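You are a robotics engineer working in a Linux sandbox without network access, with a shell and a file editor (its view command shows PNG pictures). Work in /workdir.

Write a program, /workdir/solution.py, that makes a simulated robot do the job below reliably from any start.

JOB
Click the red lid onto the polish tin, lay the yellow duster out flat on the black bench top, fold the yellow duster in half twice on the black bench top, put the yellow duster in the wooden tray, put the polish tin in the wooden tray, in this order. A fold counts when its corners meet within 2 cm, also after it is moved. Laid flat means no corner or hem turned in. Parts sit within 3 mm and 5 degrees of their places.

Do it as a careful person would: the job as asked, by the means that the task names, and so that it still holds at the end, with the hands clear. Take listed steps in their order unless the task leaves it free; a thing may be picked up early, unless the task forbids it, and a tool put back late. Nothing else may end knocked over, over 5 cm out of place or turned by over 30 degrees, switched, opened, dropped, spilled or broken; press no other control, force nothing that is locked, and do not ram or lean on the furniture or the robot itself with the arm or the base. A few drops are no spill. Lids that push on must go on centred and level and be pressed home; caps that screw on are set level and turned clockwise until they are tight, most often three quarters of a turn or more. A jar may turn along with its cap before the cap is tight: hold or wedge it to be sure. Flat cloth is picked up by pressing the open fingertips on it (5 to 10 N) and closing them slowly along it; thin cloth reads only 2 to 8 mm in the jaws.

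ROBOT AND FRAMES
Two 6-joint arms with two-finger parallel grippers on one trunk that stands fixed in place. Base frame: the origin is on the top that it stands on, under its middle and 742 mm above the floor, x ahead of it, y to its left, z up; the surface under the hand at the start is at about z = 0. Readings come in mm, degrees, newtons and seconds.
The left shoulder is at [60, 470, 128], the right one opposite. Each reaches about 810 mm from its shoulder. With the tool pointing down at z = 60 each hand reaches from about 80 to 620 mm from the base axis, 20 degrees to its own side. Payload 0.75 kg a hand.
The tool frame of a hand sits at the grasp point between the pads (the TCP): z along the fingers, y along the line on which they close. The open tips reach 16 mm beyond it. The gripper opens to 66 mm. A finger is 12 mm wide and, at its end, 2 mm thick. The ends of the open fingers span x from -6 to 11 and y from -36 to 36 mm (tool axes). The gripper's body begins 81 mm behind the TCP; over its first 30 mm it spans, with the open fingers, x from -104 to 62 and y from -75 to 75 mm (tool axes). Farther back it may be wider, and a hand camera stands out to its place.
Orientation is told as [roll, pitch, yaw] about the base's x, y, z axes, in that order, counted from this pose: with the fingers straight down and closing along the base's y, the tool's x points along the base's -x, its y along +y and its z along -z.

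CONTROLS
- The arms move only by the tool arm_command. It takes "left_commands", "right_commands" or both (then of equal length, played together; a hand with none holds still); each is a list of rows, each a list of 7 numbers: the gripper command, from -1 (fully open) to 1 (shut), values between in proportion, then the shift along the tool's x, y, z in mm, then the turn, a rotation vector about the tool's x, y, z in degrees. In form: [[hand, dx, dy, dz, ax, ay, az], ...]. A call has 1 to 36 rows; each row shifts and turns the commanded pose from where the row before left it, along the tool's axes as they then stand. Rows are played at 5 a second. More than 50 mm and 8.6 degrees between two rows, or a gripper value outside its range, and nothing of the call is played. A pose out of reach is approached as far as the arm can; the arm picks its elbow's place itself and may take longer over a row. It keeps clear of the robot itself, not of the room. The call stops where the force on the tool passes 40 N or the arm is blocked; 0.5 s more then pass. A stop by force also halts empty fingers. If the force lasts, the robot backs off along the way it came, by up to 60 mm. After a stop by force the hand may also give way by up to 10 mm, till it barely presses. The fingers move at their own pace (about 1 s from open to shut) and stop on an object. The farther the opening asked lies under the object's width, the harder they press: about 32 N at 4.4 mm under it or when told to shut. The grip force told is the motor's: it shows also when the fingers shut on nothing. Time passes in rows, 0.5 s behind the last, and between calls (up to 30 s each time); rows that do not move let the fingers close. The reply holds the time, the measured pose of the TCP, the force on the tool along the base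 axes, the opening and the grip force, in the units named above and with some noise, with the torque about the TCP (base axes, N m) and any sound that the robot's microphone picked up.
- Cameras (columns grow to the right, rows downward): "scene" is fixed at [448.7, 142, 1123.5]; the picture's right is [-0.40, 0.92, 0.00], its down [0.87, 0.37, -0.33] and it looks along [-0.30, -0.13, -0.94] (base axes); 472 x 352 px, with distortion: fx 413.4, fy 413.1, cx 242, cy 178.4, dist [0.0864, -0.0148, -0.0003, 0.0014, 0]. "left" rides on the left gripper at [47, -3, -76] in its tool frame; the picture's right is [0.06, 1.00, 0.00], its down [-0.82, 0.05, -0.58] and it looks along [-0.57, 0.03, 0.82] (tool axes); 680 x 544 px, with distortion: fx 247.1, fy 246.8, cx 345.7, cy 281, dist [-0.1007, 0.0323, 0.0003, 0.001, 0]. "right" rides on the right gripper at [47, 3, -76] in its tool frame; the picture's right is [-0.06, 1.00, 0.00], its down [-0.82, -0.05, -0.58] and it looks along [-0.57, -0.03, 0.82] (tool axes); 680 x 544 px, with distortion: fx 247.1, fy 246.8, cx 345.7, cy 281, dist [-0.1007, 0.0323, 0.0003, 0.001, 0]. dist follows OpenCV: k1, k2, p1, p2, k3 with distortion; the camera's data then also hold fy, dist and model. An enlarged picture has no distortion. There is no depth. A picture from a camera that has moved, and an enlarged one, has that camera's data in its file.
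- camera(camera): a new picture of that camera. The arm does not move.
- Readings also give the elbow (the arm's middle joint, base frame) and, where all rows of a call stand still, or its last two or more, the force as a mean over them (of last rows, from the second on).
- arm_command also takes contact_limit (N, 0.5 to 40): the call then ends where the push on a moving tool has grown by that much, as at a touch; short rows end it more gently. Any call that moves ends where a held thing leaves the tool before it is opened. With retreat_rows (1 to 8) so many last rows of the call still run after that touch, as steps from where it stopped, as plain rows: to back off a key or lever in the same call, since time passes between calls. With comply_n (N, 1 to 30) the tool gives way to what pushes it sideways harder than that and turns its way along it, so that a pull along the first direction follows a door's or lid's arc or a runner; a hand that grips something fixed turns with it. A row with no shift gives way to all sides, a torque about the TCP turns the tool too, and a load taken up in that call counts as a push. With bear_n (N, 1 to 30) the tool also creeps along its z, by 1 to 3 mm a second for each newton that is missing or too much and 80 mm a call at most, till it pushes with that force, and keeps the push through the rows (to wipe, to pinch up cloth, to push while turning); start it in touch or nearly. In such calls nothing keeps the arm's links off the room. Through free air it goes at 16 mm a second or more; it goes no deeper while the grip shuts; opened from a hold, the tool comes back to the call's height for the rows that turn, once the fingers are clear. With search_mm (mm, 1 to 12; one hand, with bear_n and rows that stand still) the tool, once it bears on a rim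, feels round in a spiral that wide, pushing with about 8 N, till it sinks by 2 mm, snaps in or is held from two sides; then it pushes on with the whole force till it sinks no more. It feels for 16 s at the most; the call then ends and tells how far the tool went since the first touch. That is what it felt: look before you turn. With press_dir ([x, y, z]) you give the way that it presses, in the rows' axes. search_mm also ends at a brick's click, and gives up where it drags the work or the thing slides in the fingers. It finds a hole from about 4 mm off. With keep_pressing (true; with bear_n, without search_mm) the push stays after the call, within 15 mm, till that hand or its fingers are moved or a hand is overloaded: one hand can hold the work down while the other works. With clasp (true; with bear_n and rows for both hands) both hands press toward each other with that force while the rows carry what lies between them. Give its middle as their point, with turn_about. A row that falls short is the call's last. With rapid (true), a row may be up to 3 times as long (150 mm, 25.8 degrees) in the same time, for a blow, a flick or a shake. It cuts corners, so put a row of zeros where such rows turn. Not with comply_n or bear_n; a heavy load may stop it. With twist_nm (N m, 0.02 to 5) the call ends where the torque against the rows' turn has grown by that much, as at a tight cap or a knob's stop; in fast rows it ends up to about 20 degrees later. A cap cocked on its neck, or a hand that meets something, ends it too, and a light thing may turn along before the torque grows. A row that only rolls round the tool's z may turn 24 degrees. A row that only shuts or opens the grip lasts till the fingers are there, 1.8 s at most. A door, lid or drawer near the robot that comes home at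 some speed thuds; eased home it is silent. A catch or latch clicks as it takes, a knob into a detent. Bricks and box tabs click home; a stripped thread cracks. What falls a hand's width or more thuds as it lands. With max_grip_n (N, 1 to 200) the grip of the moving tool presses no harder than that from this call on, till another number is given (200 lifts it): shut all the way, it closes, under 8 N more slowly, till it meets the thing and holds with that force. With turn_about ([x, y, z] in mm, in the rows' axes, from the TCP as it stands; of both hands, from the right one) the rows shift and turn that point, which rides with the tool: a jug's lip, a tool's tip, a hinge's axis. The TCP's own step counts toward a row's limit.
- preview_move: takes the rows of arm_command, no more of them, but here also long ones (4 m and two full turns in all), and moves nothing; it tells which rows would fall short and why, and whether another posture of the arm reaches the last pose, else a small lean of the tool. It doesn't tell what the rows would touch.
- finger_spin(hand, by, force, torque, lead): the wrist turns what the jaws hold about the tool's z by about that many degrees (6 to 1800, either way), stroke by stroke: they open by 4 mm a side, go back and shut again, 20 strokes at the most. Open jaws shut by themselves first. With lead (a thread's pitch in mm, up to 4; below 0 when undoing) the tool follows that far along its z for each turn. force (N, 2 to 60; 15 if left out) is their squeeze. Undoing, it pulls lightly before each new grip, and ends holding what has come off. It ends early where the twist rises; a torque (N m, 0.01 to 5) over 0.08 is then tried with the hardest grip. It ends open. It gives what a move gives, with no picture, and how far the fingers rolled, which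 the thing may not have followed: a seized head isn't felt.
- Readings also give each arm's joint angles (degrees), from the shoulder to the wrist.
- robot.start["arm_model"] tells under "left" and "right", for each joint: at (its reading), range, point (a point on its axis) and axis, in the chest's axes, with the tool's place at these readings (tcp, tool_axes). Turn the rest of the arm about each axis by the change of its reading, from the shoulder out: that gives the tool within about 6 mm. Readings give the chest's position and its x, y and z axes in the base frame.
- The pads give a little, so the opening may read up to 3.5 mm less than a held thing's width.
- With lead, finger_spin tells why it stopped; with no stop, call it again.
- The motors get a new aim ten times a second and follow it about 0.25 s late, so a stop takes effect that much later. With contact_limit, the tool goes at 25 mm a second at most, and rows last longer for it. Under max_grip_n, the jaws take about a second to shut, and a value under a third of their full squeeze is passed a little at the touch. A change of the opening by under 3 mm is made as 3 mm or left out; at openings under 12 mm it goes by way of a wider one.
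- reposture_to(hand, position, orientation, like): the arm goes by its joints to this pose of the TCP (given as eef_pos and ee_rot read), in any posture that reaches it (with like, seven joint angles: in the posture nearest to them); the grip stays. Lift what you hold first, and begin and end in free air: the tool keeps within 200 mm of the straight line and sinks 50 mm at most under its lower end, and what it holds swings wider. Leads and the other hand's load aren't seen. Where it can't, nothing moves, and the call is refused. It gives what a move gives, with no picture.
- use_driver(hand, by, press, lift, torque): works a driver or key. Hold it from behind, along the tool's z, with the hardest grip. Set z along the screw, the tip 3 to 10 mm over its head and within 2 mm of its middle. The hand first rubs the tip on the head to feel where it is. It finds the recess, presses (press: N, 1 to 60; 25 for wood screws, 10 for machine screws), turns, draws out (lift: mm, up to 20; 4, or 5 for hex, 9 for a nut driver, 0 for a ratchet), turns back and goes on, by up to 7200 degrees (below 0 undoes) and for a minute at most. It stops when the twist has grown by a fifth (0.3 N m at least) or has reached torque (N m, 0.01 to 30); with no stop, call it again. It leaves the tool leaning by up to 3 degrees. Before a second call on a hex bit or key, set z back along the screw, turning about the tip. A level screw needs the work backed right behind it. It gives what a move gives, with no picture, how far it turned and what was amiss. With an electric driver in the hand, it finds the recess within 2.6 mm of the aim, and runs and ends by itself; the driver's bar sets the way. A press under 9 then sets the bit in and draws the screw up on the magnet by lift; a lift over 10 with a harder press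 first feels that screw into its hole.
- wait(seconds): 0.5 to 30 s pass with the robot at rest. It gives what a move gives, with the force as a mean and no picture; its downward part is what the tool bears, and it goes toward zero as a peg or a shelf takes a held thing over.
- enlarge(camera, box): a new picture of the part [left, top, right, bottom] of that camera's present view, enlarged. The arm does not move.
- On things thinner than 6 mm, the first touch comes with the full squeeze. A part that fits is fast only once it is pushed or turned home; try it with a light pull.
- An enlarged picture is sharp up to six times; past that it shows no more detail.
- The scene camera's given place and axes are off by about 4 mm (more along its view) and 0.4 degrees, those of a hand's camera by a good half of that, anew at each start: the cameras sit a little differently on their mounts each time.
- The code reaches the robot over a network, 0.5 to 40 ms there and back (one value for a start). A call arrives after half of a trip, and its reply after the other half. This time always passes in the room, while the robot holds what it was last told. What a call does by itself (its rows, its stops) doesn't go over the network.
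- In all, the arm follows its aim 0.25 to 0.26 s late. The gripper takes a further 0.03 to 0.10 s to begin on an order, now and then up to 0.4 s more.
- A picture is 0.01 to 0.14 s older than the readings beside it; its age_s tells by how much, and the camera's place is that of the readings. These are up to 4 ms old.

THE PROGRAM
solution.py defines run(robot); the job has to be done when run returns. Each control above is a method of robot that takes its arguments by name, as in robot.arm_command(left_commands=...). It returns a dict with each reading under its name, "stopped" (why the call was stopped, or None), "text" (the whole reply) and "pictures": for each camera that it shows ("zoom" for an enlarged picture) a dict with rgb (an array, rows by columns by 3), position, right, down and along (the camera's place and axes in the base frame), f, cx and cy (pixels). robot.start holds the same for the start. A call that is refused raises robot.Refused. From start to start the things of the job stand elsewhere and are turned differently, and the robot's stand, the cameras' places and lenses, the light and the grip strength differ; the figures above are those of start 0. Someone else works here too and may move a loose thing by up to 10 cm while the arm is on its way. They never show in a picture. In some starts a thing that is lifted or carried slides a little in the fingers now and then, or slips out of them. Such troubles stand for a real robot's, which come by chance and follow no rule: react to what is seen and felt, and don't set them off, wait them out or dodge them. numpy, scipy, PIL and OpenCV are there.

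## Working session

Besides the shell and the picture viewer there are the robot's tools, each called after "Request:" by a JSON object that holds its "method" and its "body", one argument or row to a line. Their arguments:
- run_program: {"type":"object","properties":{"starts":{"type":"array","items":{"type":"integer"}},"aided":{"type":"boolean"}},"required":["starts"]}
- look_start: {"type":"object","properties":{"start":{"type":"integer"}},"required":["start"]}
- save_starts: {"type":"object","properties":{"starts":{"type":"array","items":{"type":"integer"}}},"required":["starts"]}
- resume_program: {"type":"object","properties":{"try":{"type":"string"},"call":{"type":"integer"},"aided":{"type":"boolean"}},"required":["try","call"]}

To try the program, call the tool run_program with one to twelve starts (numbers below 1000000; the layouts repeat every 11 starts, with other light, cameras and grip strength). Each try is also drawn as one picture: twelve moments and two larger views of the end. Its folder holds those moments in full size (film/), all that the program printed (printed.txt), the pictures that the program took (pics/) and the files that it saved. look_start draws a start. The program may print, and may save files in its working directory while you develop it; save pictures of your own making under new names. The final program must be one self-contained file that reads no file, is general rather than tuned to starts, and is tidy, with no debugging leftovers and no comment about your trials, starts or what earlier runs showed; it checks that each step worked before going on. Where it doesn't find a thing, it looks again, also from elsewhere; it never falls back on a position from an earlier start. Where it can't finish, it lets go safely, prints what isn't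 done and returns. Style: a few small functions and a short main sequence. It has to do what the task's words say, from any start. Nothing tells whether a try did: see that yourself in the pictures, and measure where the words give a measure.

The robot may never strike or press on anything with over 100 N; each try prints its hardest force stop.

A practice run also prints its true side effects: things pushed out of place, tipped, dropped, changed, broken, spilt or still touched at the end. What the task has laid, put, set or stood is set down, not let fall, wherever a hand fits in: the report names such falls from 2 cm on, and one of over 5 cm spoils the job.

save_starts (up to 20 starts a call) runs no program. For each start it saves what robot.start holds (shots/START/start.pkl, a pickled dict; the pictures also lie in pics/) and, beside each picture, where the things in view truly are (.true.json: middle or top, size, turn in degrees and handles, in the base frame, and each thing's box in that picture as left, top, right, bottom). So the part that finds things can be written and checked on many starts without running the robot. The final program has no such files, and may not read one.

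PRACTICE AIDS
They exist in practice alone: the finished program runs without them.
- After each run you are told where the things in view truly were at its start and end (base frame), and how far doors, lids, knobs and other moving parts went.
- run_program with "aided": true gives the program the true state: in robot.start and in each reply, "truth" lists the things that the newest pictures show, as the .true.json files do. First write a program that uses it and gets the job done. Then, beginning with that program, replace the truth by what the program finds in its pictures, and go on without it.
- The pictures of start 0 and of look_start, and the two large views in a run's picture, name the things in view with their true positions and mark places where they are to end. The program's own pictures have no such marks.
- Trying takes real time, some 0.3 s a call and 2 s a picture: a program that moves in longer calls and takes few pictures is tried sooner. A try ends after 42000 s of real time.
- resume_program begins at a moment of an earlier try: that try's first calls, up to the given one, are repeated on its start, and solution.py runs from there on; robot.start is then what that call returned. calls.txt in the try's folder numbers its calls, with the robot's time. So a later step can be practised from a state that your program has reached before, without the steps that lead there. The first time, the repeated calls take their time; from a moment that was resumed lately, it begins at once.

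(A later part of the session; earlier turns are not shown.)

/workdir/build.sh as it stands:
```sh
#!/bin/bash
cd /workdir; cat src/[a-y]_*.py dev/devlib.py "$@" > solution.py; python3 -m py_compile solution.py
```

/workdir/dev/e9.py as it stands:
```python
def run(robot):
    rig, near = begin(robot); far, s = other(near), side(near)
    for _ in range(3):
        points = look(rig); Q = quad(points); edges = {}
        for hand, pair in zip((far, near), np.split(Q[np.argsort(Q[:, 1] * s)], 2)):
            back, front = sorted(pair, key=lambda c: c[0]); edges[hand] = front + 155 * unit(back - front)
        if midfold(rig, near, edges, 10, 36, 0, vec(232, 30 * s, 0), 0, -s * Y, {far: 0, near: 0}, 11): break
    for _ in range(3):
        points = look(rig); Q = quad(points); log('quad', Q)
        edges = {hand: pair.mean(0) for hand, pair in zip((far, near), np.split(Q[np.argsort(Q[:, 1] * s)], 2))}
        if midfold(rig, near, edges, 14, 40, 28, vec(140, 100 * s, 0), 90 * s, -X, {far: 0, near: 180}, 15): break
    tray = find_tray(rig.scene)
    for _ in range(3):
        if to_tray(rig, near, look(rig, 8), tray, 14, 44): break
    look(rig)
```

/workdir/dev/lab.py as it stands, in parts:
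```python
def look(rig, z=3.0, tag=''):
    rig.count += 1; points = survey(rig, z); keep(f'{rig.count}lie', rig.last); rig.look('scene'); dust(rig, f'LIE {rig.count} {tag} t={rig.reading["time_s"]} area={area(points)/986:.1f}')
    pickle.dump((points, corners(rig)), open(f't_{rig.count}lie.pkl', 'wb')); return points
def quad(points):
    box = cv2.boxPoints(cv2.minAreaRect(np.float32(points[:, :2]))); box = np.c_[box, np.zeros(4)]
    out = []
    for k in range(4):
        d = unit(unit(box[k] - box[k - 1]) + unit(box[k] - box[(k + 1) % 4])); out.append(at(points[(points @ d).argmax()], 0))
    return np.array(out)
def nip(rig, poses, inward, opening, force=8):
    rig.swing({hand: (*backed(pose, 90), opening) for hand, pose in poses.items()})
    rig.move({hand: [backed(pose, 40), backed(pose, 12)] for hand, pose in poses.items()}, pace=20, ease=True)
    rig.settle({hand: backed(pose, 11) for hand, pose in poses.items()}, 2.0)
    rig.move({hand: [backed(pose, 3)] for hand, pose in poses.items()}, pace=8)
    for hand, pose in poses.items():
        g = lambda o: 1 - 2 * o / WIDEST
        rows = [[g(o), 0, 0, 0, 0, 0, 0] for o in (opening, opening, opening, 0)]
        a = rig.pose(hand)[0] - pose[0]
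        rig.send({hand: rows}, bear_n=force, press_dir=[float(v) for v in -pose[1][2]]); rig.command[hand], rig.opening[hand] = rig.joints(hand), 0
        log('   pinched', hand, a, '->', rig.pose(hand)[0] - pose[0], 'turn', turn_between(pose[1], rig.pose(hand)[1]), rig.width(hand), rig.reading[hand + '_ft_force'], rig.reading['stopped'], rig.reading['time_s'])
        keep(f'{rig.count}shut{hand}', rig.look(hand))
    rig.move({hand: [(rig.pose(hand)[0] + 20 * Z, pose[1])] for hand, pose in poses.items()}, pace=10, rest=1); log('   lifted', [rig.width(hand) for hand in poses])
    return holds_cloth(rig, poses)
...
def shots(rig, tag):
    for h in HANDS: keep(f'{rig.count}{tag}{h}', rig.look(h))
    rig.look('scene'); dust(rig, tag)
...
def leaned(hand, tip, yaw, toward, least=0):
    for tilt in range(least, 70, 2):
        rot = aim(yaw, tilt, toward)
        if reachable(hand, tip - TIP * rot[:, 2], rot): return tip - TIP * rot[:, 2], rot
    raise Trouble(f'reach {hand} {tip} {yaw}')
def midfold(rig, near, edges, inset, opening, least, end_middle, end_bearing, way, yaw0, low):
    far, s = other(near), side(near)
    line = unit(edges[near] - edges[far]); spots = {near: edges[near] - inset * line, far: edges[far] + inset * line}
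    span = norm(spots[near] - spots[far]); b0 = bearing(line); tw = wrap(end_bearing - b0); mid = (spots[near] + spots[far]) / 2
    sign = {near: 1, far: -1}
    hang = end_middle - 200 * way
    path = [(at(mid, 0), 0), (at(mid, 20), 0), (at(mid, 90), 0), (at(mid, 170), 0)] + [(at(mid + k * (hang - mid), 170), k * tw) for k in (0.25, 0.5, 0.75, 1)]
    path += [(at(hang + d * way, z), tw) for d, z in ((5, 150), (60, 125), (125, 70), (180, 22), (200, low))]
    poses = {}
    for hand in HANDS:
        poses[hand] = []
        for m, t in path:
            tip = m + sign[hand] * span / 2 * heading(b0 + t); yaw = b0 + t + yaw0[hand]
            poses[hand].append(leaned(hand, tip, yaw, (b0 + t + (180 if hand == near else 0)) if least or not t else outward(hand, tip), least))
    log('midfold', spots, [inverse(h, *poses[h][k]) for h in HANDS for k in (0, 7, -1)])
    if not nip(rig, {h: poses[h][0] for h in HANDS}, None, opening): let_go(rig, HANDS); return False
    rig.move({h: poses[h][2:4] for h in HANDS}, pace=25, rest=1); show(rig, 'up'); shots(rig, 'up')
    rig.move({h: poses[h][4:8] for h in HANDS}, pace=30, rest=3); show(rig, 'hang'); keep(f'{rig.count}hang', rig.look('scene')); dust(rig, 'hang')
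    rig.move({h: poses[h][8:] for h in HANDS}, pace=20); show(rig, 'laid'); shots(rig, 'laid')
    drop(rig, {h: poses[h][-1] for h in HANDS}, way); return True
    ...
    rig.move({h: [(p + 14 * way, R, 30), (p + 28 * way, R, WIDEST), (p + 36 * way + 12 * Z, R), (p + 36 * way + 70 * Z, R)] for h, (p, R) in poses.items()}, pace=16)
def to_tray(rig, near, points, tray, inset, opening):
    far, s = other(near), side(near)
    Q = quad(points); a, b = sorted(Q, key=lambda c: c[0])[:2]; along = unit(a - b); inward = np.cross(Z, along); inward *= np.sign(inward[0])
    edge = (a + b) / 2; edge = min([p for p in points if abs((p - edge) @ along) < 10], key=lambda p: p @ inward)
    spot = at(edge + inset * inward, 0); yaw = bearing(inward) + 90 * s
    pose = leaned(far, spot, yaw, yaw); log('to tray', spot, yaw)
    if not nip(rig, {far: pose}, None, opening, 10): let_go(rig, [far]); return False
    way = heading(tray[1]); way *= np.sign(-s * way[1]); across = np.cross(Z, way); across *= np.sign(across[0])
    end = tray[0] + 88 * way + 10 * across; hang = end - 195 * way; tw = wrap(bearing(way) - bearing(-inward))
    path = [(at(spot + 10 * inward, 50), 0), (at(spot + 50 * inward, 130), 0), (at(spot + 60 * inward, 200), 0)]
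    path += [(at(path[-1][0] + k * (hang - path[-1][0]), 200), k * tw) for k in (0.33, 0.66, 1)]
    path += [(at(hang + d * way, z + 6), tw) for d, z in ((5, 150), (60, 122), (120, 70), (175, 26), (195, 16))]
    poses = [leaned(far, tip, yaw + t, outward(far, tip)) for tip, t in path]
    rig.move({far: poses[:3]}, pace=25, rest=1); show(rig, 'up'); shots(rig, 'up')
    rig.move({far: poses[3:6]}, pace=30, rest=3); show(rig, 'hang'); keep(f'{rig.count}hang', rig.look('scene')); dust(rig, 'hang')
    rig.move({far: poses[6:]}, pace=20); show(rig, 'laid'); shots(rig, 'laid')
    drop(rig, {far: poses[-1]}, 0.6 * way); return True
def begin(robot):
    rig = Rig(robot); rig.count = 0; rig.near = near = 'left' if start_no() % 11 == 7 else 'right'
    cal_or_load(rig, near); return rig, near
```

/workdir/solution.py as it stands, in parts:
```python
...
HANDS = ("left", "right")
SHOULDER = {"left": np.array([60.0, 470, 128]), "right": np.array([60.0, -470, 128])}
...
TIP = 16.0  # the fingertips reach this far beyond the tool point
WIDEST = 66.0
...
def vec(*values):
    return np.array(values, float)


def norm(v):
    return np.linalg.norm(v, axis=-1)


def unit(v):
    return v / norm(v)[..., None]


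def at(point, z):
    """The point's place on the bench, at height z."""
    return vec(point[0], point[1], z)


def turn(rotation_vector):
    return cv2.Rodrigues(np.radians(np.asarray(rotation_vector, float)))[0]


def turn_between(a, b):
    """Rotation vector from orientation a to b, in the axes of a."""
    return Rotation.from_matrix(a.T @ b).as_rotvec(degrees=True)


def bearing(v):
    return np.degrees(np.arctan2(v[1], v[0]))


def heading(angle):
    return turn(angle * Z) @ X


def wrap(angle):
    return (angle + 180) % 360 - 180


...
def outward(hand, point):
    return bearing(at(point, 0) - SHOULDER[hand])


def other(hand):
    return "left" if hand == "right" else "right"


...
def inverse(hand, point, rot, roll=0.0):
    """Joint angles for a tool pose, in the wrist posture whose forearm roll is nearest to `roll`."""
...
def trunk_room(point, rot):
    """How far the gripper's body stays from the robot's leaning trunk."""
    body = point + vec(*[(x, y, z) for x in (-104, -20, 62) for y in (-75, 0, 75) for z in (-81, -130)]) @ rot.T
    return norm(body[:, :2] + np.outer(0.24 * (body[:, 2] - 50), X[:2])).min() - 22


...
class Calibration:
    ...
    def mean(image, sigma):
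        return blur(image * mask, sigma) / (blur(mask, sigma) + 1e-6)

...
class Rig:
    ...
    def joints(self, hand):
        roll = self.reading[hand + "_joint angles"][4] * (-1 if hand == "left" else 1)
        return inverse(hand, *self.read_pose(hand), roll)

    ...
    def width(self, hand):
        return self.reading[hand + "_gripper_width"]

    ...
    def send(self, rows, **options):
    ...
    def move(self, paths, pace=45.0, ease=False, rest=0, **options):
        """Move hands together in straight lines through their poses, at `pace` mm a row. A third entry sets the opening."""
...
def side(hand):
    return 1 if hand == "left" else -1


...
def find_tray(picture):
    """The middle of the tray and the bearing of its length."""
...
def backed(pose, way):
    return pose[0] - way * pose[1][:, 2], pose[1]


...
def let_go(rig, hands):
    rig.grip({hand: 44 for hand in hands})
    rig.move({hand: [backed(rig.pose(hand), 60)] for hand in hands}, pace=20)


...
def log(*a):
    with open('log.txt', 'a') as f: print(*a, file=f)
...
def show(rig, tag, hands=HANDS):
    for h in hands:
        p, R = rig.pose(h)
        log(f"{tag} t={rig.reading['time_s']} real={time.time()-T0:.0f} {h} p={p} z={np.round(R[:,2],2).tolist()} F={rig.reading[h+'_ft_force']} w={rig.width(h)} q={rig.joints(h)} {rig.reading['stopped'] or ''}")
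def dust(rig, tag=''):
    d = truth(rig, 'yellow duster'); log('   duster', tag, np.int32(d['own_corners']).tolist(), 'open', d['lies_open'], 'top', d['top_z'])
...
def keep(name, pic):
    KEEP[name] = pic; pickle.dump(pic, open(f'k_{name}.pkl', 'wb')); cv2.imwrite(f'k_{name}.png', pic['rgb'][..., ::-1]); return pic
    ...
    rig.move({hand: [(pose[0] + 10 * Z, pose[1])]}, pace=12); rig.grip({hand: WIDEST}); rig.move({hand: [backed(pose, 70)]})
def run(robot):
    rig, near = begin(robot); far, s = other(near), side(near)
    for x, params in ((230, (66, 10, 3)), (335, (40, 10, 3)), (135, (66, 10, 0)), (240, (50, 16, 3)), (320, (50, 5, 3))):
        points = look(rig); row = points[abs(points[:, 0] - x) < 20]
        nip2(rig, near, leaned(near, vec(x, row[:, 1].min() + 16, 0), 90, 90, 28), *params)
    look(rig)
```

View /workdir/v/a.png

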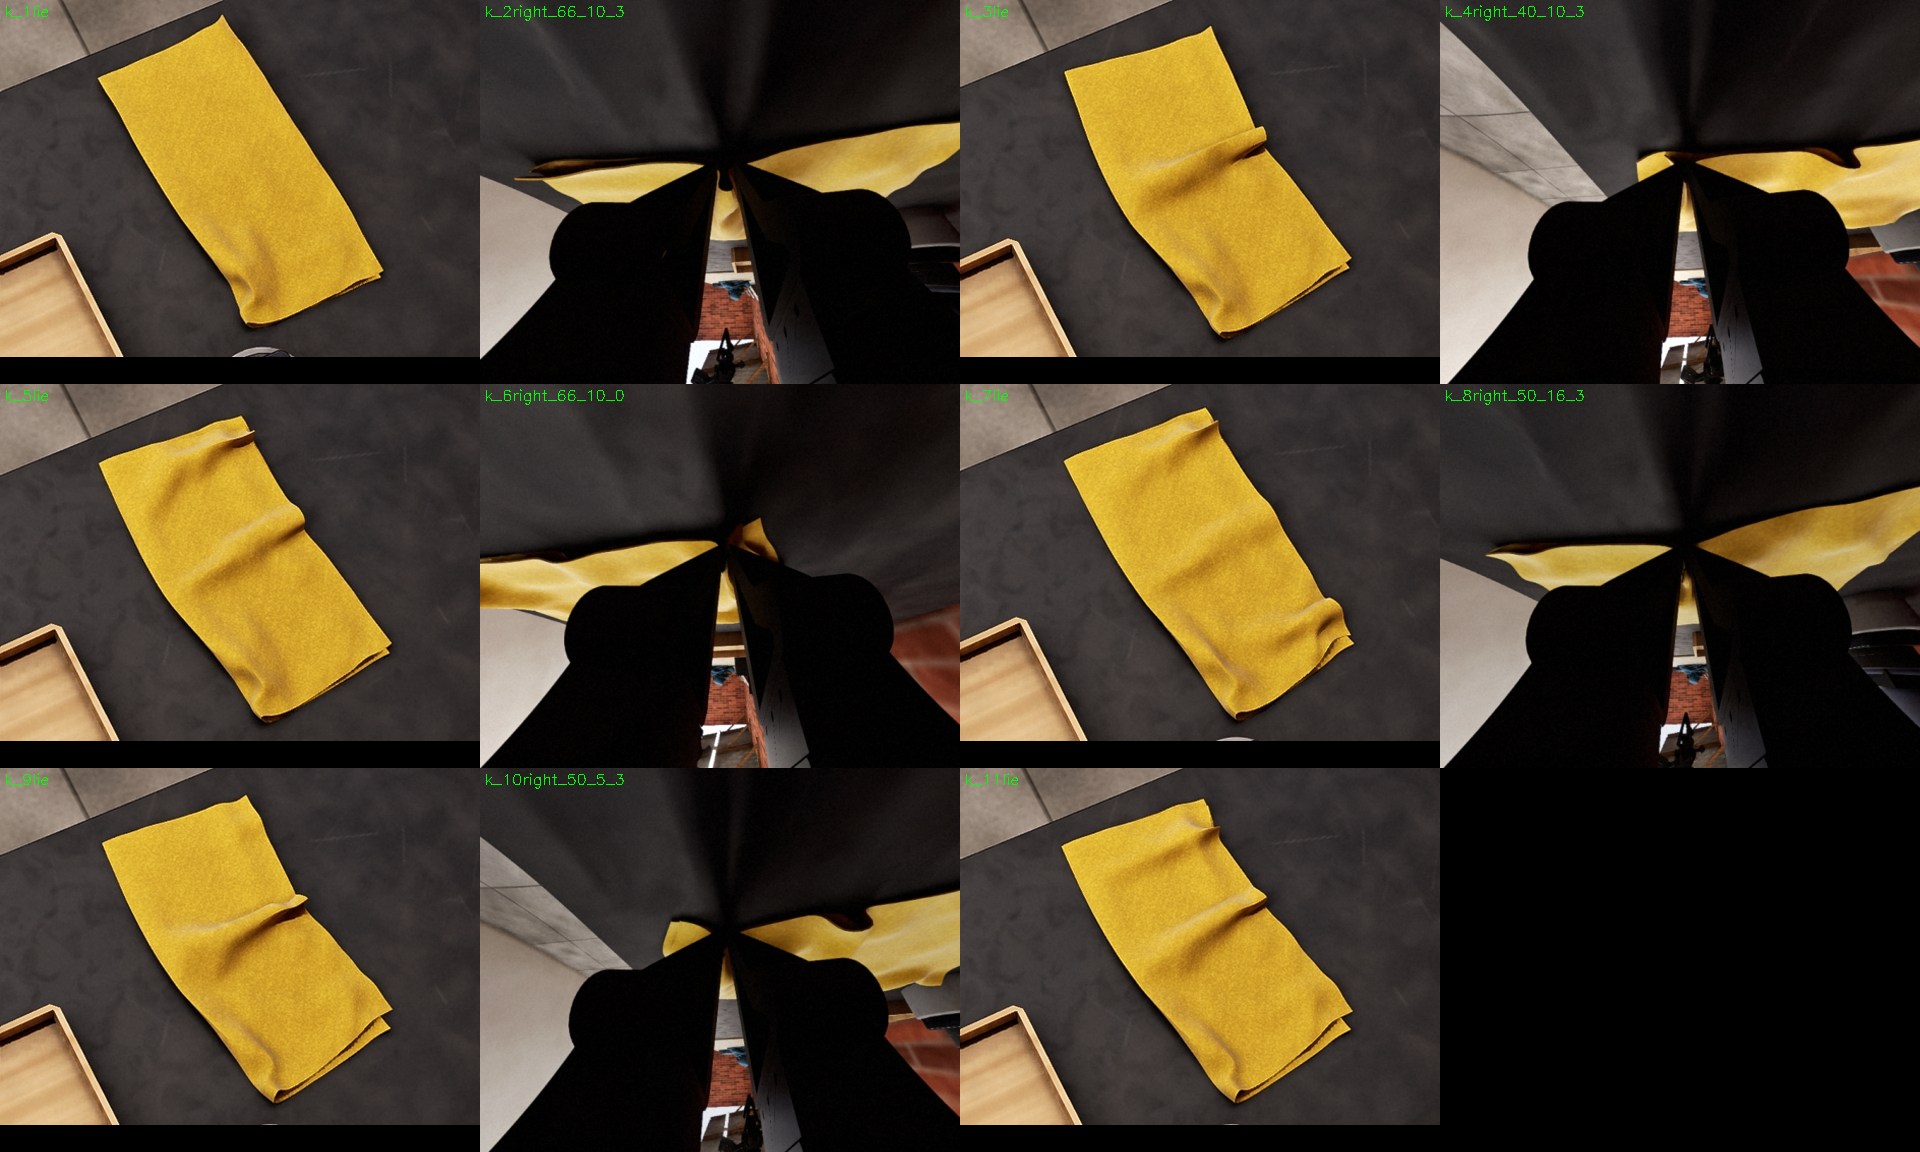

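```bash
cd /workdir && python3 - <<'E'
import re
s=open('dev/lab.py').read()
s=s.replace("def nip(rig, poses, inward, opening, force=8):","def nip(rig, poses, inward, opening, force=8, step=0):")
s=s.replace("rows = [[g(o), 0, 0, 0, 0, 0, 0] for o in (opening, opening, opening, 0)]","rows = [[g(opening), 0, 0, 0, 0, 0, 0]] * 3 + ([[g(o), 0.01, 0, 0, 0, 0, 0] for o in np.arange(opening - step, 0, -step)] if step else []) + [[1, 0, 0, 0, 0, 0, 0]]")
s=s.replace("way, yaw0, low):","way, yaw0, low, force=8, step=0):").replace("None, opening): let_go(rig, HANDS); return False","None, opening, force, step): let_go(rig, HANDS); return False")
i=s.index('def to_tray'); j=s.index('def begin')
s=s[:i]+'''def to_tray(rig, near, points, tray, inset, opening, force=10, step=4):
    far, s = other(near), side(near)
    Q = quad(points); a, b = sorted(Q, key=lambda c: c[1] * s)[:2]; along = unit(a - b); inward = np.cross(Z, along); inward *= np.sign(inward[1] * s)
    edge = (a + b) / 2; edge = min([p for p in points if abs((p - edge) @ along) < 33], key=lambda p: p @ inward) @ inward * inward + edge @ along * along
    spot = at(edge + inset * inward, 0); yaw = bearing(inward)
    pose = leaned(far, spot, yaw, yaw); log('to tray', spot, yaw)
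    if not nip(rig, {far: pose}, None, opening, force, step): let_go(rig, [far]); return False
    way = heading(tray[1]); way *= np.sign(-s * way[1])
    end = tray[0] + 75 * way; hang = end - 175 * way; tw = wrap(bearing(way) - bearing(-inward))
    path = [(at(spot + 10 * inward, 50), 0), (at(spot + 30 * inward, 130), 0), (at(spot + 30 * inward, 205), 0)]
    path += [(at(path[-1][0] + k * (hang - path[-1][0]), 205), k * tw) for k in (0.33, 0.66, 1)]
    path += [(at(hang + d * way, z + 6), tw) for d, z in ((15, 145), (60, 115), (110, 70), (160, 24), (175, 12))]
    poses = [leaned(far, tip, yaw + t, outward(far, tip)) for tip, t in path]
    rig.move({far: poses[:3]}, pace=25, rest=1); show(rig, 'up'); shots(rig, 'up')
    rig.move({far: poses[3:6]}, pace=30, rest=3); show(rig, 'hang'); keep(f'{rig.count}hang', rig.look('scene')); dust(rig, 'hang')
    rig.move({far: poses[6:]}, pace=20); show(rig, 'laid'); shots(rig, 'laid')
    spread(rig, far, 4, opening); shots(rig, 'spread'); rig.move({far: [backed(rig.pose(far), 70)]}, pace=20); return True
def spread(rig, hand, force, opening):
    g = lambda o: 1 - 2 * o / WIDEST
    rows = [[1, 0, 0, 0, 0, 0, 0]] * 4 + [[g(o), 0.01, 0, 0, 0, 0, 0] for o in np.arange(14, opening, 6)] + [[g(opening), 0, 0, 0, 0, 0, 0]]
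    rig.send({hand: rows}, bear_n=force); rig.command[hand], rig.opening[hand] = rig.joints(hand), opening; show(rig, 'spread', [hand])
'''+s[j:]
open('dev/lab.py','w').write(s)
open('dev/e11.py','w').write('''def run(robot):
    rig, near = begin(robot); far, s = other(near), side(near)
    for _ in range(2):
        points = look(rig); Q = quad(points); log('quad', Q)
        edges = {hand: pair.mean(0) for hand, pair in zip((far, near), np.split(Q[np.argsort(Q[:, 1] * s)], 2))}
        if midfold(rig, near, edges, 15, 66, 28, vec(236, 45 * s, 0), 0, -s * Y, {far: 0, near: 180}, 15, 10, 4): break
    tray = find_tray(rig.scene)
    for _ in range(2):
        if to_tray(rig, near, look(rig, 8), tray, 14, 66): break
    look(rig)
''')
E
./build.sh dev/lab.py dev/e11.py && sed -i 's/^def run(robot):\n//' /dev/null; cat > /tmp/chk.py <<'E'
import runpy,numpy as np
S=runpy.run_path('/workdir/solution.py'); globals().update(S['run'].__globals__)
for near in ('right',):
    far=other(near); s=side(near)
    for b0,m in ((90*s,vec(226,92*s,0)),(45*s,vec(230,170*s,170)),(0,vec(236,245*s,170)),(0,vec(236,45*s,15))):
        for hand,sg,y0 in ((near,1,180),(far,-1,0)):
            p=leaned(hand,m+sg*63*heading(b0),b0+y0,b0+(180 if hand==near else 0),28); print(b0,hand,inverse(hand,*p),round(trunk_room(*p)))
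E
python3 /tmp/chk.py
```

```text
-90 right [ 52.1   4.  136.8  46.7  23.3 -78.7] 181
-90 left [-67.3  26.9  99.4 -21.7  29.3  39.4] 140
-45 right [  32.7   -2.2  105.6   27.5   83.9 -107.1] 321
-45 left [-84.1  36.8  47.7  18.   73.8 -40.9] 112
0 right [  33.5   10.3   89.7   15.4  103.5 -146. ] 335sed: couldn't edit /dev/null: not a regular file
Traceback (most recent call last):
  File "/tmp/chk.py", line 7, in <module>
    p=leaned(hand,m+sg*63*heading(b0),b0+y0,b0+(180 if hand==near else 0),28); print(b0,hand,inverse(hand,*p),round(trunk_room(*p)))
  File "/workdir/solution.py", line 1030, in leaned
    raise Trouble(f'reach {hand} {tip} {yaw}')
<run_path>.Trouble: reach left [ 173. -245.  170.] 0
```

```bash
cd /workdir && grep -h -E "pinched|lifted|yaw|midfold|LIE|quad" runs/01[2-6]_start*/log.txt | cut -c1-230
```

```text
   duster LIE 1  t=291.6 area=98.1 [[403, 7, 1], [90, 22, 1], [82, -293, 16], [383, -308, 1]] open 0.99 top 16.0
quad [[85.54798790278403, -293.66357859898216, 0.0], [379.33069532655406, -306.66588207163153, 0.0], [397.77747504512035, 6.130892766797615, 0.0], [90.52451335272926, 22.499620858614776, 0.0]] along 0
  yaw left -3.375034431101824 closing -93.37503443110182
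  yaw right -3.375034431101824 closing 86.62496556889818
   pinched left [ 0.3 -0.9  8. ] -> [  4.2 -11.7   2.4] 0.0 [-1.6, 3.6, 6.9] None 301.5
   pinched right [ 2.2 -0.4  5.3] -> [4.4 8.5 1.3] 9.8 [-4.1, -4.5, 9.6] None 303.8
   lifted [0.0, 2.1]
   duster LIE 2 along t=312.0 area=96.2 [[408, 0, 1], [95, 16, 1], [91, -300, 16], [383, -305, 1]] open 0.97 top 16.0
quad [[94.14641570610459, -302.1015288534683, 0.0], [381.85897440562013, -300.67664602796054, 0.0], [403.4982919877219, 1.7866785230333448, 0.0], [94.81285324708759, 16.67017104227085, 0.0]] diag 0
  yaw left -49.09217438952109 closing -139.0921743895211
  yaw right 40.90782561047891 closing 130.9078256104789
   pinched left [ 1.2 -2.8  9.3] -> [-5.  -9.3  3.4] 0.0 [1.6, -0.9, 1.2] None 321.4
   pinched right [-0.7 -1.   1.2] -> [-2.3  3.9  1. ] 2.2 [4.0, -0.9, 9.2] None 323.2
   lifted [0.0, 2.2]
   duster LIE 3 diag t=332.3 area=97.2 [[409, -2, 1], [95, 16, 1], [89, -300, 16], [380, -311, 1]] open 0.97 top 16.0
quad [[93.33460241120511, -300.9007299309981, 0.0], [378.43087875130084, -310.04714205314457, 0.0], [404.9555558262849, -1.6218277384841713, 0.0], [94.7649630889521, 15.76491937082858, 0.0]] perp 0
  yaw left 265.0846386642555 closing 175.0846386642555
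  yaw right 85.0846386642555 closing 175.0846386642555
   pinched left [-0.6  0.4  2.5] -> [-3.2  1.5  2.4] 1.9 [8.0, -10.3, 6.9] None 343.0
   pinched right [ 0.8 -0.3  3.4] -> [-4.6  1.4  1. ] 0.0 [5.8, 2.8, 7.6] None 344.8
   lifted [0.0, 0.0]
   duster LIE 4 perp t=354.2 area=97.6 [[407, 1, 1], [98, 17, 1], [89, -299, 16], [389, -312, 1]] open 0.98 top 16.0
quad [[91.71128694587816, -300.6899446802418, 0.0], [386.33272802669035, -311.088179206813, 0.0], [403.06011119187804, -1.0910791843802485, 0.0], [98.09891280003941, 16.869935130204112, 0.0]] along 0
  yaw left -3.088673708700128 closing -93.08867370870013
  yaw right -3.0886737087001137 closing 86.91132629129989
   pinched left [-0.6 -0.1  4.5] -> [  5.2 -10.1   3. ] 0.0 [-7.8, 13.1, 7.1] None 363.9
   pinched right [-1.5 -0.8  1.6] -> [1.  6.  1.1] 10.3 [-3.9, -3.9, 7.3] None 366.1
   lifted [0.0, 2.9]
   duster LIE 5 along t=375.1 area=97.0 [[412, -2, 1], [100, 16, 1], [91, -301, 16], [386, -310, 1]] open 0.97 top 16.0
quad [[94.8819035403011, -302.67489147393, 0.0], [392.07182662885157, -301.9839920226536, 0.0], [406.35544144509095, -1.060495081795466, 0.0], [99.2684220512279, 15.627215707424227, 0.0]] diag 0
  yaw left -47.71755800859091 closing -137.7175580085909
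  yaw right 42.28244199140909 closing 132.2824419914091
   pinched left [0.9 0.3 2.8] -> [-1.7 -4.2  2.6] 0.0 [-7.2, 11.7, 7.6] None 384.0
   pinched right [ 0.1 -0.3  1.3] -> [-2.7  5.7  1.1] 2.7 [2.2, -1.3, 8.7] None 385.8
   lifted [0.0, 2.7]
   duster LIE 6 diag t=395.1 area=96.4 [[417, -7, -1], [110, 22, 1], [92, -293, 16], [382, -312, 1]] open 0.97 top 16.0
quad [[95.05286248793277, -294.6775208560743, 0.0], [381.111556126937, -309.11500695989906, 0.0], [413.01250490698465, -9.041318072840511, 0.0], [108.89443974692583, 21.4424614853707, 0.0]] perp 0
  yaw left 263.9316565084801 closing 173.9316565084801
  yaw right 83.9316565084801 closing 173.9316565084801
   pinched left [-1.   0.2  6. ] -> [-5.8 -0.9  3.2] 1.3 [8.5, -9.7, 7.9] None 404.7
   pinched right [-0.1  0.1  1.6] -> [-3.1  1.2  1.2] 10.7 [3.8, 0.9, 6.0] None 406.5
   lifted [1.1, 1.5]
   duster LIE 7 perp t=424.3 area=29.4 [[357, -286, 1], [292, -185, 1], [365, -239, 27], [135, -271, 12]] open 0.3 top 34.0
   duster LIE 1  t=247.8 area=96.0 [[400, 13, 1], [392, -296, 1], [91, -290, 16], [104, 21, 17]] open 0.97 top 17.0
quad [[87.67049638523048, -296.5646555750913, 0.0], [387.1218042010074, -301.38632958358613, 0.0], [393.90345438392, 7.409238413922473, 0.0], [98.83892080619435, 16.351619439539085, 0.0]] along 0
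  yaw left -1.2581057593619107 closing -91.25810575936191
  yaw right -1.2581057593618965 closing 88.7418942406381
   pinched left [-0.9  1.3  4.3] -> [  2.6 -11.4   4. ] 0.0 [-6.0, 12.0, 7.8] None 257.4
   pinched right [1.  0.6 5.4] -> [3.4 9.5 2. ] 9.6 [-2.8, -4.5, 9.1] None 259.2
   lifted [0.0, 9.6]
   duster LIE 2 along t=267.9 area=95.0 [[401, 9, 1], [392, -293, 1], [97, -296, 17], [107, 20, 17]] open 0.95 top 17.0
quad [[94.27619650184606, -301.2507612463755, 0.0], [388.688254772443, -297.0322018255396, 0.0], [394.89962417437937, 2.198079388850708, 0.0], [100.59215645031132, 13.68806550106084, 0.0]] diag 0
  yaw left -46.18916490678342 closing -136.18916490678342
  yaw right 43.81083509321661 closing 133.8108350932166
   pinched left [-0.   0.1  4.3] -> [-4.1 -4.3  4. ] 0.0 [-3.9, 8.3, 6.0] None 277.6
   pinched right [-0.2 -0.8  3.6] -> [-3.2  8.   1.8] 1.6 [4.7, 1.5, 6.7] None 279.4
   lifted [0.0, 1.6]
   duster LIE 3 diag t=287.6 area=95.4 [[400, 12, 1], [397, -292, 1], [101, -294, 17], [109, 20, 17]] open 0.96 top 17.0
quad [[97.19597343490739, -299.59691961209734, 0.0], [392.4337585811805, -297.06849874522936, 0.0], [394.40080521610105, 6.35969834238314, 0.0], [103.05154947271566, 14.029663229779814, 0.0]] perp 0
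  yaw left 269.6285714624257 closing 179.6285714624257
  yaw right 89.62857146242567 closing 179.62857146242567
   pinched left [ 0.  -3.1  6.5] -> [-1.5 -2.7  4.3] 0.0 [3.3, -4.7, 7.1] None 297.0
   pinched right [-0.5  1.3  1.6] -> [-4.2  0.1  1.7] 0.6 [5.4, 2.0, 6.3] None 298.8
   lifted [0.0, 0.8]
   duster LIE 4 perp t=306.9 area=95.9 [[404, 16, 1], [399, -291, 1], [100, -292, 17], [113, 23, 17]] open 0.97 top 17.0
quad [[97.24441117208357, -298.16559301495147, 0.0], [394.14011974273853, -297.0808811477172, 0.0], [399.92915006115317, 7.044398568852131, 0.0], [108.34141838459402, 16.696217425162978, 0.0]] along 0
  yaw left -1.0904945273550197 closing -91.09049452735502
  yaw right -1.090494527355034 closing 88.90950547264497
   pinched left [ 0.6 -1.7  4.9] -> [  6.6 -11.3   4.1] 1.6 [-6.9, 12.1, 6.9] None 316.6
   pinched right [ 0.5 -0.2  2.1] -> [1.8 8.1 1.8] 9.4 [-2.3, -3.3, 6.5] None 318.4
   lifted [1.6, 2.0]
   duster LIE 5 along t=336.5 area=79.3 [[113, -5, 11], [122, -292, 3], [321, -286, 1], [303, 29, 1]] open 0.8 top 16.0
quad [[71.72909036459355, 5.300035931448463, 0.0], [82.56960802616524, -297.5117690313948, 0.0], [331.2747384206638, -290.76250943008876, 0.0], [312.71959874923533, 24.676986389949818, 0.0]] diag 0
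  yaw left -41.633561924750126 closing -131.63356192475013
  yaw right 48.366438075249874 closing 138.36643807524987
   pinched left [-0.6 -1.9  6.3] -> [ 1.5 -9.7  4.7] 2.0 [1.3, 1.1, 8.3] None 346.7
   pinched right [-1.3 -0.8  2.5] -> [-5.1  6.4  2.3] 0.0 [2.8, 0.1, 8.1] None 348.5
   lifted [2.0, 0.0]
   duster LIE 6 diag t=356.9 area=78.4 [[120, 9, 9], [130, -285, 3], [318, -276, 1], [295, 9, 1]] open 0.8 top 20.0
quad [[77.73797853677175, 17.157998768110346, 0.0], [85.56926248424993, -292.4577214502869, 0.0], [326.514485282881, -281.59202362206645, 0.0], [306.4353897194031, 8.847411181887537, 0.0]] perp 0
  yaw left -86.04523456292242 closing -176.04523456292242
  yaw right -266.0452345629224 closing -176.04523456292242
   pinched left [-0.2  0.3  5.3] -> [-4.1 -1.3  5.3] 0.0 [4.5, -6.5, 7.7] None 366.8
   pinched right [0.1 0.3 2.3] -> [-2.5 -2.   2.4] 0.0 [4.5, 0.5, 9.5] None 368.6
   lifted [0.0, 0.0]
   duster LIE 7 perp t=377.5 area=75.2 [[131, 21, 8], [130, -277, 3], [316, -278, 1], [292, 14, 1]] open 0.75 top 18.0
   duster LIE 1  t=291.5 area=98.2 [[403, 7, 1], [90, 22, 1], [82, -293, 16], [383, -308, 1]] open 0.99 top 16.0
quad [[85, -293, 0], [382, -302, 0], [397, 6, 0], [90, 22, 0]] diag 0 0
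  yaw left -47.77913052833577 closing -137.77913052833577
  yaw right 42.22086947166423 closing 132.22086947166423
   pinched left [ 0.2 -2.7 12.1] -> [ 5.8 -2.8  2.8] turn [ 0.4 -1.9 -0.2] 0.0 [-5.0, 7.7, 10.5] None 308.9
   pinched right [-1.3  0.2  3.8] -> [-1.9  5.6  0.8] turn [-0.1 -0.8 -0.5] 2.9 [-1.2, 0.4, 10.2] None 316.6
   lifted [0.0, 2.7]
   duster LIE 2 diag t=326.1 area=96.4 [[412, 5, 0], [108, 24, 1], [100, -291, 16], [394, -303, 1]] open 0.98 top 16.0
quad [[102, -293, 0], [393, -299, 0], [407, 4, 0], [109, 24, 0]] diag 0 0
  yaw left -47.639175970442466 closing -137.63917597044247
  yaw right 42.360824029557534 closing 132.36082402955753
   pinched left [ 1.1 -0.8  7.8] -> [ 3.5 -6.4  2.5] turn [ 0.2 -2.8  0.1] 2.9 [3.7, -3.8, 10.2] None 341.1
   pinched right [-0.8 -0.1  1. ] -> [0.  1.8 1.1] turn [ 0.  -0.4 -0.1] 3.1 [-2.1, -0.1, 9.8] None 348.8
   lifted [0.0, 2.7]
   duster LIE 3 diag t=357.4 area=95.3 [[419, -7, -14], [119, 21, 1], [104, -294, 16], [392, -309, 1]] open 0.97 top 16.0
quad [[108, -295, 0], [392, -305, 0], [410, -4, 0], [118, 21, 0]] diag2 0 0
  yaw left -48.47348127939023 closing -138.47348127939023
  yaw right 41.52651872060977 closing 131.52651872060977
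   pinched left [0.  0.3 2.4] -> [-1.3 -4.6  2.6] turn [ 0.4 -1.4  0.6] 3.6 [-0.2, 0.0, 9.4] None 372.5
   pinched right [-1.   0.7  1. ] -> [1.  1.7 0.8] turn [-0.1 -0.6  0.1] 2.9 [-0.9, 0.6, 9.2] None 380.2
   lifted [0.0, 2.5]
   duster LIE 4 diag2 t=389.4 area=91.8 [[426, -19, -29], [140, 30, 1], [109, -284, 16], [391, -309, 1]] open 0.95 top 16.0
quad [[112, -285, 0], [380, -312, 0], [413, -11, 0], [139, 30, 0]] diag3 0 0
  yaw left -51.15723452130155 closing -141.15723452130155
  yaw right 38.84276547869845 closing 128.84276547869845
   pinched left [-0.2  0.2  5.4] -> [-1.  -5.1  2.8] turn [ 0.2 -1.5  0.4] 2.4 [4.5, -6.7, 9.8] None 405.6
   pinched right [ 0.  -2.3  1.1] -> [1.6 1.5 0.8] turn [ 0.1 -0.6  0.3] 4.8 [1.0, 3.2, 11.0] None 413.1
   lifted [2.2, 2.5]
   duster LIE 5 diag3 t=432.7 area=72.8 [[156, 11, 3], [302, 23, 2], [314, -295, 1], [126, -282, 3]] open 0.74 top 24.0
   duster LIE 1  t=291.5 area=98.2 [[403, 7, 1], [90, 22, 1], [82, -293, 16], [383, -308, 1]] open 0.99 top 16.0
midfold {'right': array([ 228.3, -288. ,    0. ]), 'left': array([242.5,   4.4,   0. ])} [array([-68.6,  36. ,  77.5,   0. ,  66.5,  24.2]), array([-87.9,  46.3,  36.2,   0. ,  55.4, -87.9]), array([-87.1,  35.7,  77. ,   0. ,  67
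   pinched left [ 0.6 -1.4  9.1] -> [ 0.2 -4.4  2.2] turn [-0.7 -1.4  0.2] 2.2 [0.8, -0.7, 10.1] None 301.0
   pinched right [-0.4 -1.   1. ] -> [1.1 0.  1. ] turn [-0.1 -0.   0.4] 3.6 [0.0, 1.7, 10.9] None 307.2
   lifted [2.2, 3.0]
   duster LIE 2  t=327.1 area=47.1 [[69, -173, 5], [68, -168, 5], [382, -161, 18], [382, -164, 10]] open 0.49 top 28.0
quad [[  77.5  -48.8    0. ]
midfold {'right': array([ 227.3, -156.2,    0. ]), 'left': array([227. , -44.6,   0. ])} [array([-68. ,  29.1,  95.4, -20. ,  30.7,  36.8]), array([-55.8,  29.2,  60.8, -16.6,  67.2,  37.5]), array([-79. ,  24.8, 102. , -11.7,  26
   pinched left [-0.1 -0.   7.2] -> [ 0.1 -6.8  7. ] turn [-0.7 -2.2  0.3] 3.4 [-1.2, 4.1, 10.0] None 340.8
   pinched right [2.2 1.2 5.6] -> [3.  6.5 5.6] turn [ 0.6 -1.8 -0.4] 4.3 [-0.5, -1.4, 10.0] None 343.3
   lifted [2.9, 4.2]
   duster LIE 3  t=360.3 area=24.9 [[299, -142, 1], [282, -138, 1], [307, -147, 16], [304, -151, 11]] open 0.26 top 31.0
   duster LIE 1  t=291.5 area=98.2 [[403, 7, 1], [90, 22, 1], [82, -293, 16], [383, -308, 1]] open 0.99 top 16.0
midfold {'right': array([ 228.3, -288. ,    0. ]), 'left': array([242.5,   4.4,   0. ])} [array([-68.6,  36. ,  77.5,   0. ,  66.5,  24.2]), array([-87.9,  46.3,  36.2,   0. ,  55.4, -87.9]), array([-87.1,  35.2,  76.6,   0. ,  68
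   pinched left [-0.5 -1.7  6.2] -> [ 0.4 -4.   2.5] turn [-0.2 -1.6 -0.3] 2.1 [-0.2, 1.0, 12.1] None 301.0
   pinched right [ 0.3 -1.1  0.9] -> [1.7 0.  1. ] turn [-0.2 -0.3  0.8] 3.8 [1.2, 2.0, 11.6] None 307.2
   lifted [2.1, 2.5]
   duster LIE 2  t=325.4 area=48.4 [[66, -170, 4], [71, -176, 4], [385, -154, 18], [381, -157, 9]] open 0.49 top 24.0
quad [[  72.9  -32.6    0. ]
midfold {'right': array([ 230.1, -153.8,    0. ]), 'left': array([225.2, -34.3,   0. ])} [array([-68.2,  27.3,  98.6, -18.9,  28.7,  34. ]), array([-55.6,  28.4,  62.1, -16.8,  66.7,  38. ]), array([-78.9,  23.1, 102.6, -11.4,  27
   pinched left [ 2.2 -3.9  7.1] -> [ 3.  -9.1  7.1] turn [-0.5 -2.2  0. ] 1.9 [-2.7, 6.0, 10.3] None 333.4
   pinched right [2.4 1.8 6.5] -> [0.8 5.6 6.1] turn [ 0.4 -0.8 -0.8] 2.7 [-3.1, -2.9, 8.4] None 339.6
   lifted [1.8, 2.7]
   duster LIE 3  t=356.6 area=30.4 [[196, 2, 5], [276, -168, 7], [285, -150, 17], [335, -3, 14]] open 0.32 top 55.0
   pinched left [-1.  -0.6  4.1] -> [ 0.1 -3.3  3.4] turn [-0.9 -1.1 -0.2] 5.0 [1.3, -5.0, 11.9] None 366.0
   lifted [4.3]
```

```bash
cd /workdir && cat src/b_calib.py; cat build.sh; for i in 0 1 2 3 4 5 6 7 8 9 10; do python3 - <<E
import json
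T=json.load(open('shots/$i/pics/000_scene.true.json'))['things']
print($i,[(t['name'][:12],[round(v) for v in t.get('centre',t.get('top',[]))],round(t.get('turn',t.get('yaw',0)))) for t in T if 'bench' not in t['name']])
E
done
```

```text
# ---------------------------------------------------------------- calibration

class Calibration:
    """What lies between the readings and the truth: joint zeros, sag, arm bases and camera mounts."""

    ARM = vec(1.5, 1, 1.5, 4, 3, 2, 0.5, 0.5, 0.5, 10, 10, 10, 0.5, 0.5, 1.5, 1.5, 1.5, 0.2, 0.2, 0.2)
    SCENE = vec(4, 4, 6, 0.4, 0.4, 0.4)
    COUNT = 2 * len(ARM) + len(SCENE)

    def __init__(self, values=None):
        self.values = np.zeros(self.COUNT) if values is None else values
        left, right, scene = np.split(self.values * np.r_[self.ARM, self.ARM, self.SCENE], [len(self.ARM), 2 * len(self.ARM)])
        self.arm = {hand: np.split(errors, [6, 9, 12, 14]) for hand, errors in zip(HANDS, (left, right))}
        self.mount = {"scene": scene, **{hand: self.arm[hand][4] for hand in HANDS}}

    def joint_error(self, hand, q):
        zeros, sag = self.arm[hand][:2]
        upper, fore, tool = np.sin(np.radians([q[1] + 11, q[1] + q[2], q[1] + q[2] + q[4]]))
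        return zeros + vec(0, sag[0] * (upper + fore), sag[1] * fore, 0, sag[2] * tool, 0)

    def true_pose(self, hand, q):
        """Where the tool is when its joints read q."""
        point, rot = forward(hand, q + self.joint_error(hand, q))
        shift, lean = self.arm[hand][2], turn([*self.arm[hand][3], 0])
        return SHOULDER[hand] + shift + lean @ (point - SHOULDER[hand]), lean @ rot

    def joints_for(self, hand, point, rot, roll=0.0):
        """What the joints must read for the tool to be at this pose."""
        shift, lean = self.arm[hand][2], turn([*self.arm[hand][3], 0])
        q = inverse(hand, SHOULDER[hand] + lean.T @ (point - shift - SHOULDER[hand]), lean.T @ rot, roll)
        return q - self.joint_error(hand, q)

    def correct(self, picture):
        """The picture with its camera's true place and axes."""
        camera, (position, axes) = picture["camera"], picture["mount"]
        position, axes = position + self.mount[camera][:3], turn(self.mount[camera][3:]) @ axes
        if camera == "scene":
            return placed(picture, position, axes)
        point, rot = self.true_pose(camera, picture["joints"])
        return placed(picture, point + rot @ position, rot @ axes)


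def bench_grain(picture, grid):
    """The bench top's faint scratches and smudges on the grid, and the mask of where they show."""
    rgb = blur(picture["rgb"], 0.7)
    top = rgb.max(2)
    plain = (top - rgb.min(2) < 0.4 * top + 4) & (top > 12) & (top < 170)
    shade, seen = grid.draw(picture, np.log(rgb.mean(2) + 5), plain * np.float32(past_fingers(picture)))
    sharp = norm(grid.places - picture["position"]) ** 2 < 3.5 * picture["position"][2] * picture["f"]
    smooth = cv2.morphologyEx(shade, cv2.MORPH_GRADIENT, disc(2)) < 0.3
    parts = patches(cv2.erode(np.uint8((seen > 0.99) & sharp & smooth), disc(2)), 1500)
    mask = np.float32(sum(parts, np.zeros(shade.shape)))

    def mean(image, sigma):
        return blur(image * mask, sigma) / (blur(mask, sigma) + 1e-6)

    grain = (mean(shade, 0.9) - mean(shade, 5)) * mask
    return np.clip(grain / np.sqrt(mean(grain ** 2, 10) + 0.004 ** 2), -3, 3), mask


def match_grain(first, second, search, half=16):
    """Rows (x1, y1, x2, y2) of grid cells that show the same spot in two views."""
    (grain, mask), (target, target_mask) = first, second
    size = (2 * half + 1,) * 2
    shared = (cv2.blur(mask, size) > 0.85) & (cv2.blur(target_mask, size) > 0.5)
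    energy = np.pad(cv2.boxFilter(target ** 2, -1, size, normalize=False), search + half) + 100
    grain, target, pairs = np.pad(grain, search + half), np.pad(target, search + half), []
    for y, x in np.argwhere(shared[::16, ::16]) * 16 + search + half:
        patch = grain[y - half:y + half + 1, x - half:x + half + 1]
        window = target[y - half - search:y + half + search + 1, x - half - search:x + half + search + 1]
        score = cv2.matchTemplate(window, patch, cv2.TM_CCORR)
        score /= np.sqrt((patch ** 2).sum() * energy[y - search:y + search + 1, x - search:x + search + 1] + 1e-6)
        v, u = np.unravel_index(score.argmax(), score.shape)
        if score[v, u] > 0.4 and 0 < min(u, v) and max(u, v) < 2 * search:
            fine = [(a - c) / (2 * (a - 2 * b + c)) for a, b, c in (score[v, u - 1:u + 2], score[v - 1:v + 2, u])]
            pairs.append(vec(x, y, x + u - search + fine[0], y + v - search + fine[1]) - search - half)
    if len(pairs) >= 6:
        pairs = np.array(pairs)
        warp, good = cv2.estimateAffine2D(pairs[:, :2].copy(), pairs[:, 2:].copy(), ransacReprojThreshold=2.5)
        if warp is not None and good.sum() >= 6 and np.abs(warp[:, :2] - np.eye(2)).max() < 0.3:
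            return pairs[good[:, 0] > 0]
    return np.zeros((0, 4))


def shared_spots(pictures, grid, search):
    """For each spot of the bench that two pictures share: both their numbers and rays (camera axes)."""
    grains = [bench_grain(picture, grid) for picture in pictures]
    numbers, ways = [np.zeros((0, 2), int)], [np.zeros((0, 2, 3))]
    for i, j in zip(*np.triu_indices(len(pictures), 1)):
        pairs = match_grain(grains[i], grains[j], search)
        pairs = pairs[::1 + len(pairs) // 40]
        numbers.append(np.tile((i, j), (len(pairs), 1)))
        ways.append(np.stack([(grid.place(cells) - pictures[k]["position"]) @ camera_axes(pictures[k])
                              for k, cells in ((i, pairs[:, :2]), (j, pairs[:, 2:]))], 1))
    return np.concatenate(numbers), np.concatenate(ways)


def fit_calibration(pictures, middle):
    """The calibration under which all pictures agree on the bench, and how many spots each camera shares."""
    calibration, grid = Calibration(), Map(middle, 330, 1.5)
    heights = vec(*(picture["position"][2] for picture in pictures))
    postures = [(picture["camera"], picture["joints"]) for picture in pictures if picture["camera"] in HANDS]
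    read = np.array([forward(*posture)[0] for posture in postures])

    def gaps(trial):
        views = [trial.correct(picture) for picture in pictures]
        origin = np.array([view["position"] for view in views])[numbers]
        way = np.einsum("nkij,nkj->nki", np.array([camera_axes(view) for view in views])[numbers], ways)
        spot = origin[..., :2] - way[..., :2] * origin[..., 2:] / way[..., 2:]
        return (spot[:, 0] - spot[:, 1]) * (heights[numbers] / origin[..., 2]).mean(1, keepdims=True)

    def misfit(values, scale):
        trial = Calibration(values)
        gap = gaps(trial)
        drift = np.array([trial.true_pose(*posture)[0] for posture in postures]) - read
        return np.r_[(0.5 * gap / np.sqrt(1 + norm(gap)[:, None] / scale)).ravel(), drift.ravel() / 10, values]

    for search in (44, 24, 8):
        numbers, ways = shared_spots([calibration.correct(picture) for picture in pictures], grid, search)
        calibration = Calibration(least_squares(misfit, calibration.values, args=(search / 16,), max_nfev=12).x)
    agreeing = [pictures[k]["camera"] for k in numbers[norm(gaps(calibration)) < 2].ravel()]
    return calibration, {camera: agreeing.count(camera) for camera in (*HANDS, "scene")}

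#!/bin/bash
cd /workdir; cat src/[a-y]_*.py dev/devlib.py "$@" > solution.py; python3 -m py_compile solution.py
0 [('polish tin', [277, -281, 18], 155), ('polish tin l', [351, -390, 7], 147), ('yellow duste', [-152, -170, 23], 0), ('wooden tray', [218, 224, 6], 96), ('wooden tray', [218, 224, 14], 96)]
1 [('polish tin', [333, -314, 18], 115), ('polish tin l', [255, -461, 7], 87), ('yellow duste', [-141, -60, 23], 0), ('wooden tray', [145, 232, 6], 97), ('wooden tray', [145, 232, 14], 97)]
2 [('polish tin', [290, -128, 18], 77), ('polish tin l', [280, -232, 7], 141), ('yellow duste', [-142, -60, 20], 0), ('wooden tray', [203, 213, 6], 86), ('wooden tray', [203, 213, 14], 86)]
3 [('polish tin', [287, -219, 18], -111), ('polish tin l', [325, -465, 7], -121), ('yellow duste', [-170, -111, 25], 0), ('wooden tray', [78, 219, 6], 95)]
4 [('polish tin', [314, -193, 18], 44), ('polish tin l', [216, -525, 7], -7), ('yellow duste', [-140, -101, 24], 0), ('wooden tray', [213, 179, 6], 85), ('wooden tray', [213, 179, 14], 85)]
5 [('polish tin', [343, -540, 18], 112), ('polish tin l', [269, -383, 7], -113), ('yellow duste', [-134, -170, 24], 0), ('wooden tray', [188, 238, 6], 107), ('wooden tray', [188, 238, 14], 107)]
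6 [('polish tin', [251, -212, 18], 168), ('polish tin l', [300, -333, 7], -88), ('yellow duste', [-196, -110, 25], 0), ('wooden tray', [73, 220, 6], 91)]
7 [('polish tin', [100, 133, 18], 92), ('polish tin l', [64, 254, 7], 35), ('yellow duste', [487, 30, 22], 0), ('wooden tray', [235, -248, 6], -97), ('wooden tray', [235, -248, 14], -97)]
8 [('polish tin', [337, -382, 18], -163), ('polish tin l', [313, -189, 7], -130), ('yellow duste', [-141, -80, 25], 0), ('wooden tray', [132, 213, 6], 95), ('wooden tray', [132, 213, 14], 95)]
9 [('polish tin', [309, -303, 18], 141), ('polish tin l', [295, -422, 7], -18), ('yellow duste', [-132, -77, 25], 0), ('wooden tray', [206, 222, 6], 104), ('wooden tray', [206, 222, 14], 104)]
10 [('polish tin', [343, -267, 18], 96), ('polish tin l', [268, -511, 7], 130), ('yellow duste', [-189, -143, 22], 0), ('wooden tray', [189, 247, 6], 99), ('wooden tray', [189, 247, 14], 99)]
```

```bash
cd /workdir && python3 - <<'E'
s=open('dev/lab.py').read()
s=s.replace("sorted(Q, key=lambda c: c[1] * s)[:2]; along = unit(a - b); inward = np.cross(Z, along); inward *= np.sign(inward[1] * s)","sorted(Q, key=lambda c: c[0])[:2]; along = unit(a - b); inward = np.cross(Z, along); inward *= np.sign(inward[0])")
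s=s.replace("""def nip(rig, poses, inward, opening, force=8, step=0):
""","""def braced(hand, pose, force):
    tip = pose[0] + TIP * pose[1][:, 2]
    rot = turn(force / 8 * (norm((pose[0] - 184 * pose[1][:, 2] - SHOULDER[hand])[:2]) / 470) ** 2 * heading(outward(hand, tip) + 90)) @ pose[1]
    return tip - TIP * rot[:, 2], rot
def nip(rig, poses, inward, opening, force=8, step=0):
    wanted, poses = poses, {hand: braced(hand, pose, force) for hand, pose in poses.items()}
""").replace("turn_between(pose[1], rig.pose(hand)[1]), rig.width(hand)","turn_between(wanted[hand][1], rig.pose(hand)[1]), rig.width(hand)")
s=s.replace("rig.pose(hand)[0] + 20 * Z, pose[1])] for hand, pose in poses.items()}","rig.pose(hand)[0] + 20 * Z, pose[1])] for hand, pose in wanted.items()}")
open('dev/lab.py','w').write(s)
s=open('dev/e11.py').read()
s=s.replace("vec(236, 45 * s, 0), 0, -s * Y,","vec(140, 100 * s, 0), 90 * s, -X,")
open('dev/e11.py','w').write(s)
E
./build.sh dev/lab.py dev/e11.py; cat > /tmp/chk.py <<'E'
import runpy,numpy as np
S=runpy.run_path('/workdir/solution.py'); globals().update(S['run'].__globals__)
for tip,yaw in ((vec(154,-100,0),0),(vec(184,-100,205),0),(vec(150,0,205),-30),(vec(100,60,205),-60),(vec(73,120,205),-90),(vec(73,295,18),-90)):
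    p=leaned('left',tip,yaw,outward('left',tip)); print(inverse('left',*p),p[1][:,2],round(trunk_room(*p)))
E
python3 /tmp/chk.py
```

```text
[-80.6  54.8  42.    0.   83.2 -80.6] [ 0.  0. -1.] 84
[-77.7  36.5  38.7  -0.   86.8 -77.7] [ 0.1 -0.3 -1. ] 147
[-79.2  25.3  55.7   0.   99.1 -49.2] [ 0.  0. -1.] 102
[-84.4  10.2  78.2   0.   91.6 -24.4] [ 0.  0. -1.] 78
[-87.9  -1.8  93.5   0.   88.3   2.1] [ 0.  0. -1.] 39
[-85.8 -21.1 151.8   0.   49.3   4.2] [ 0.  0. -1.] 169
```

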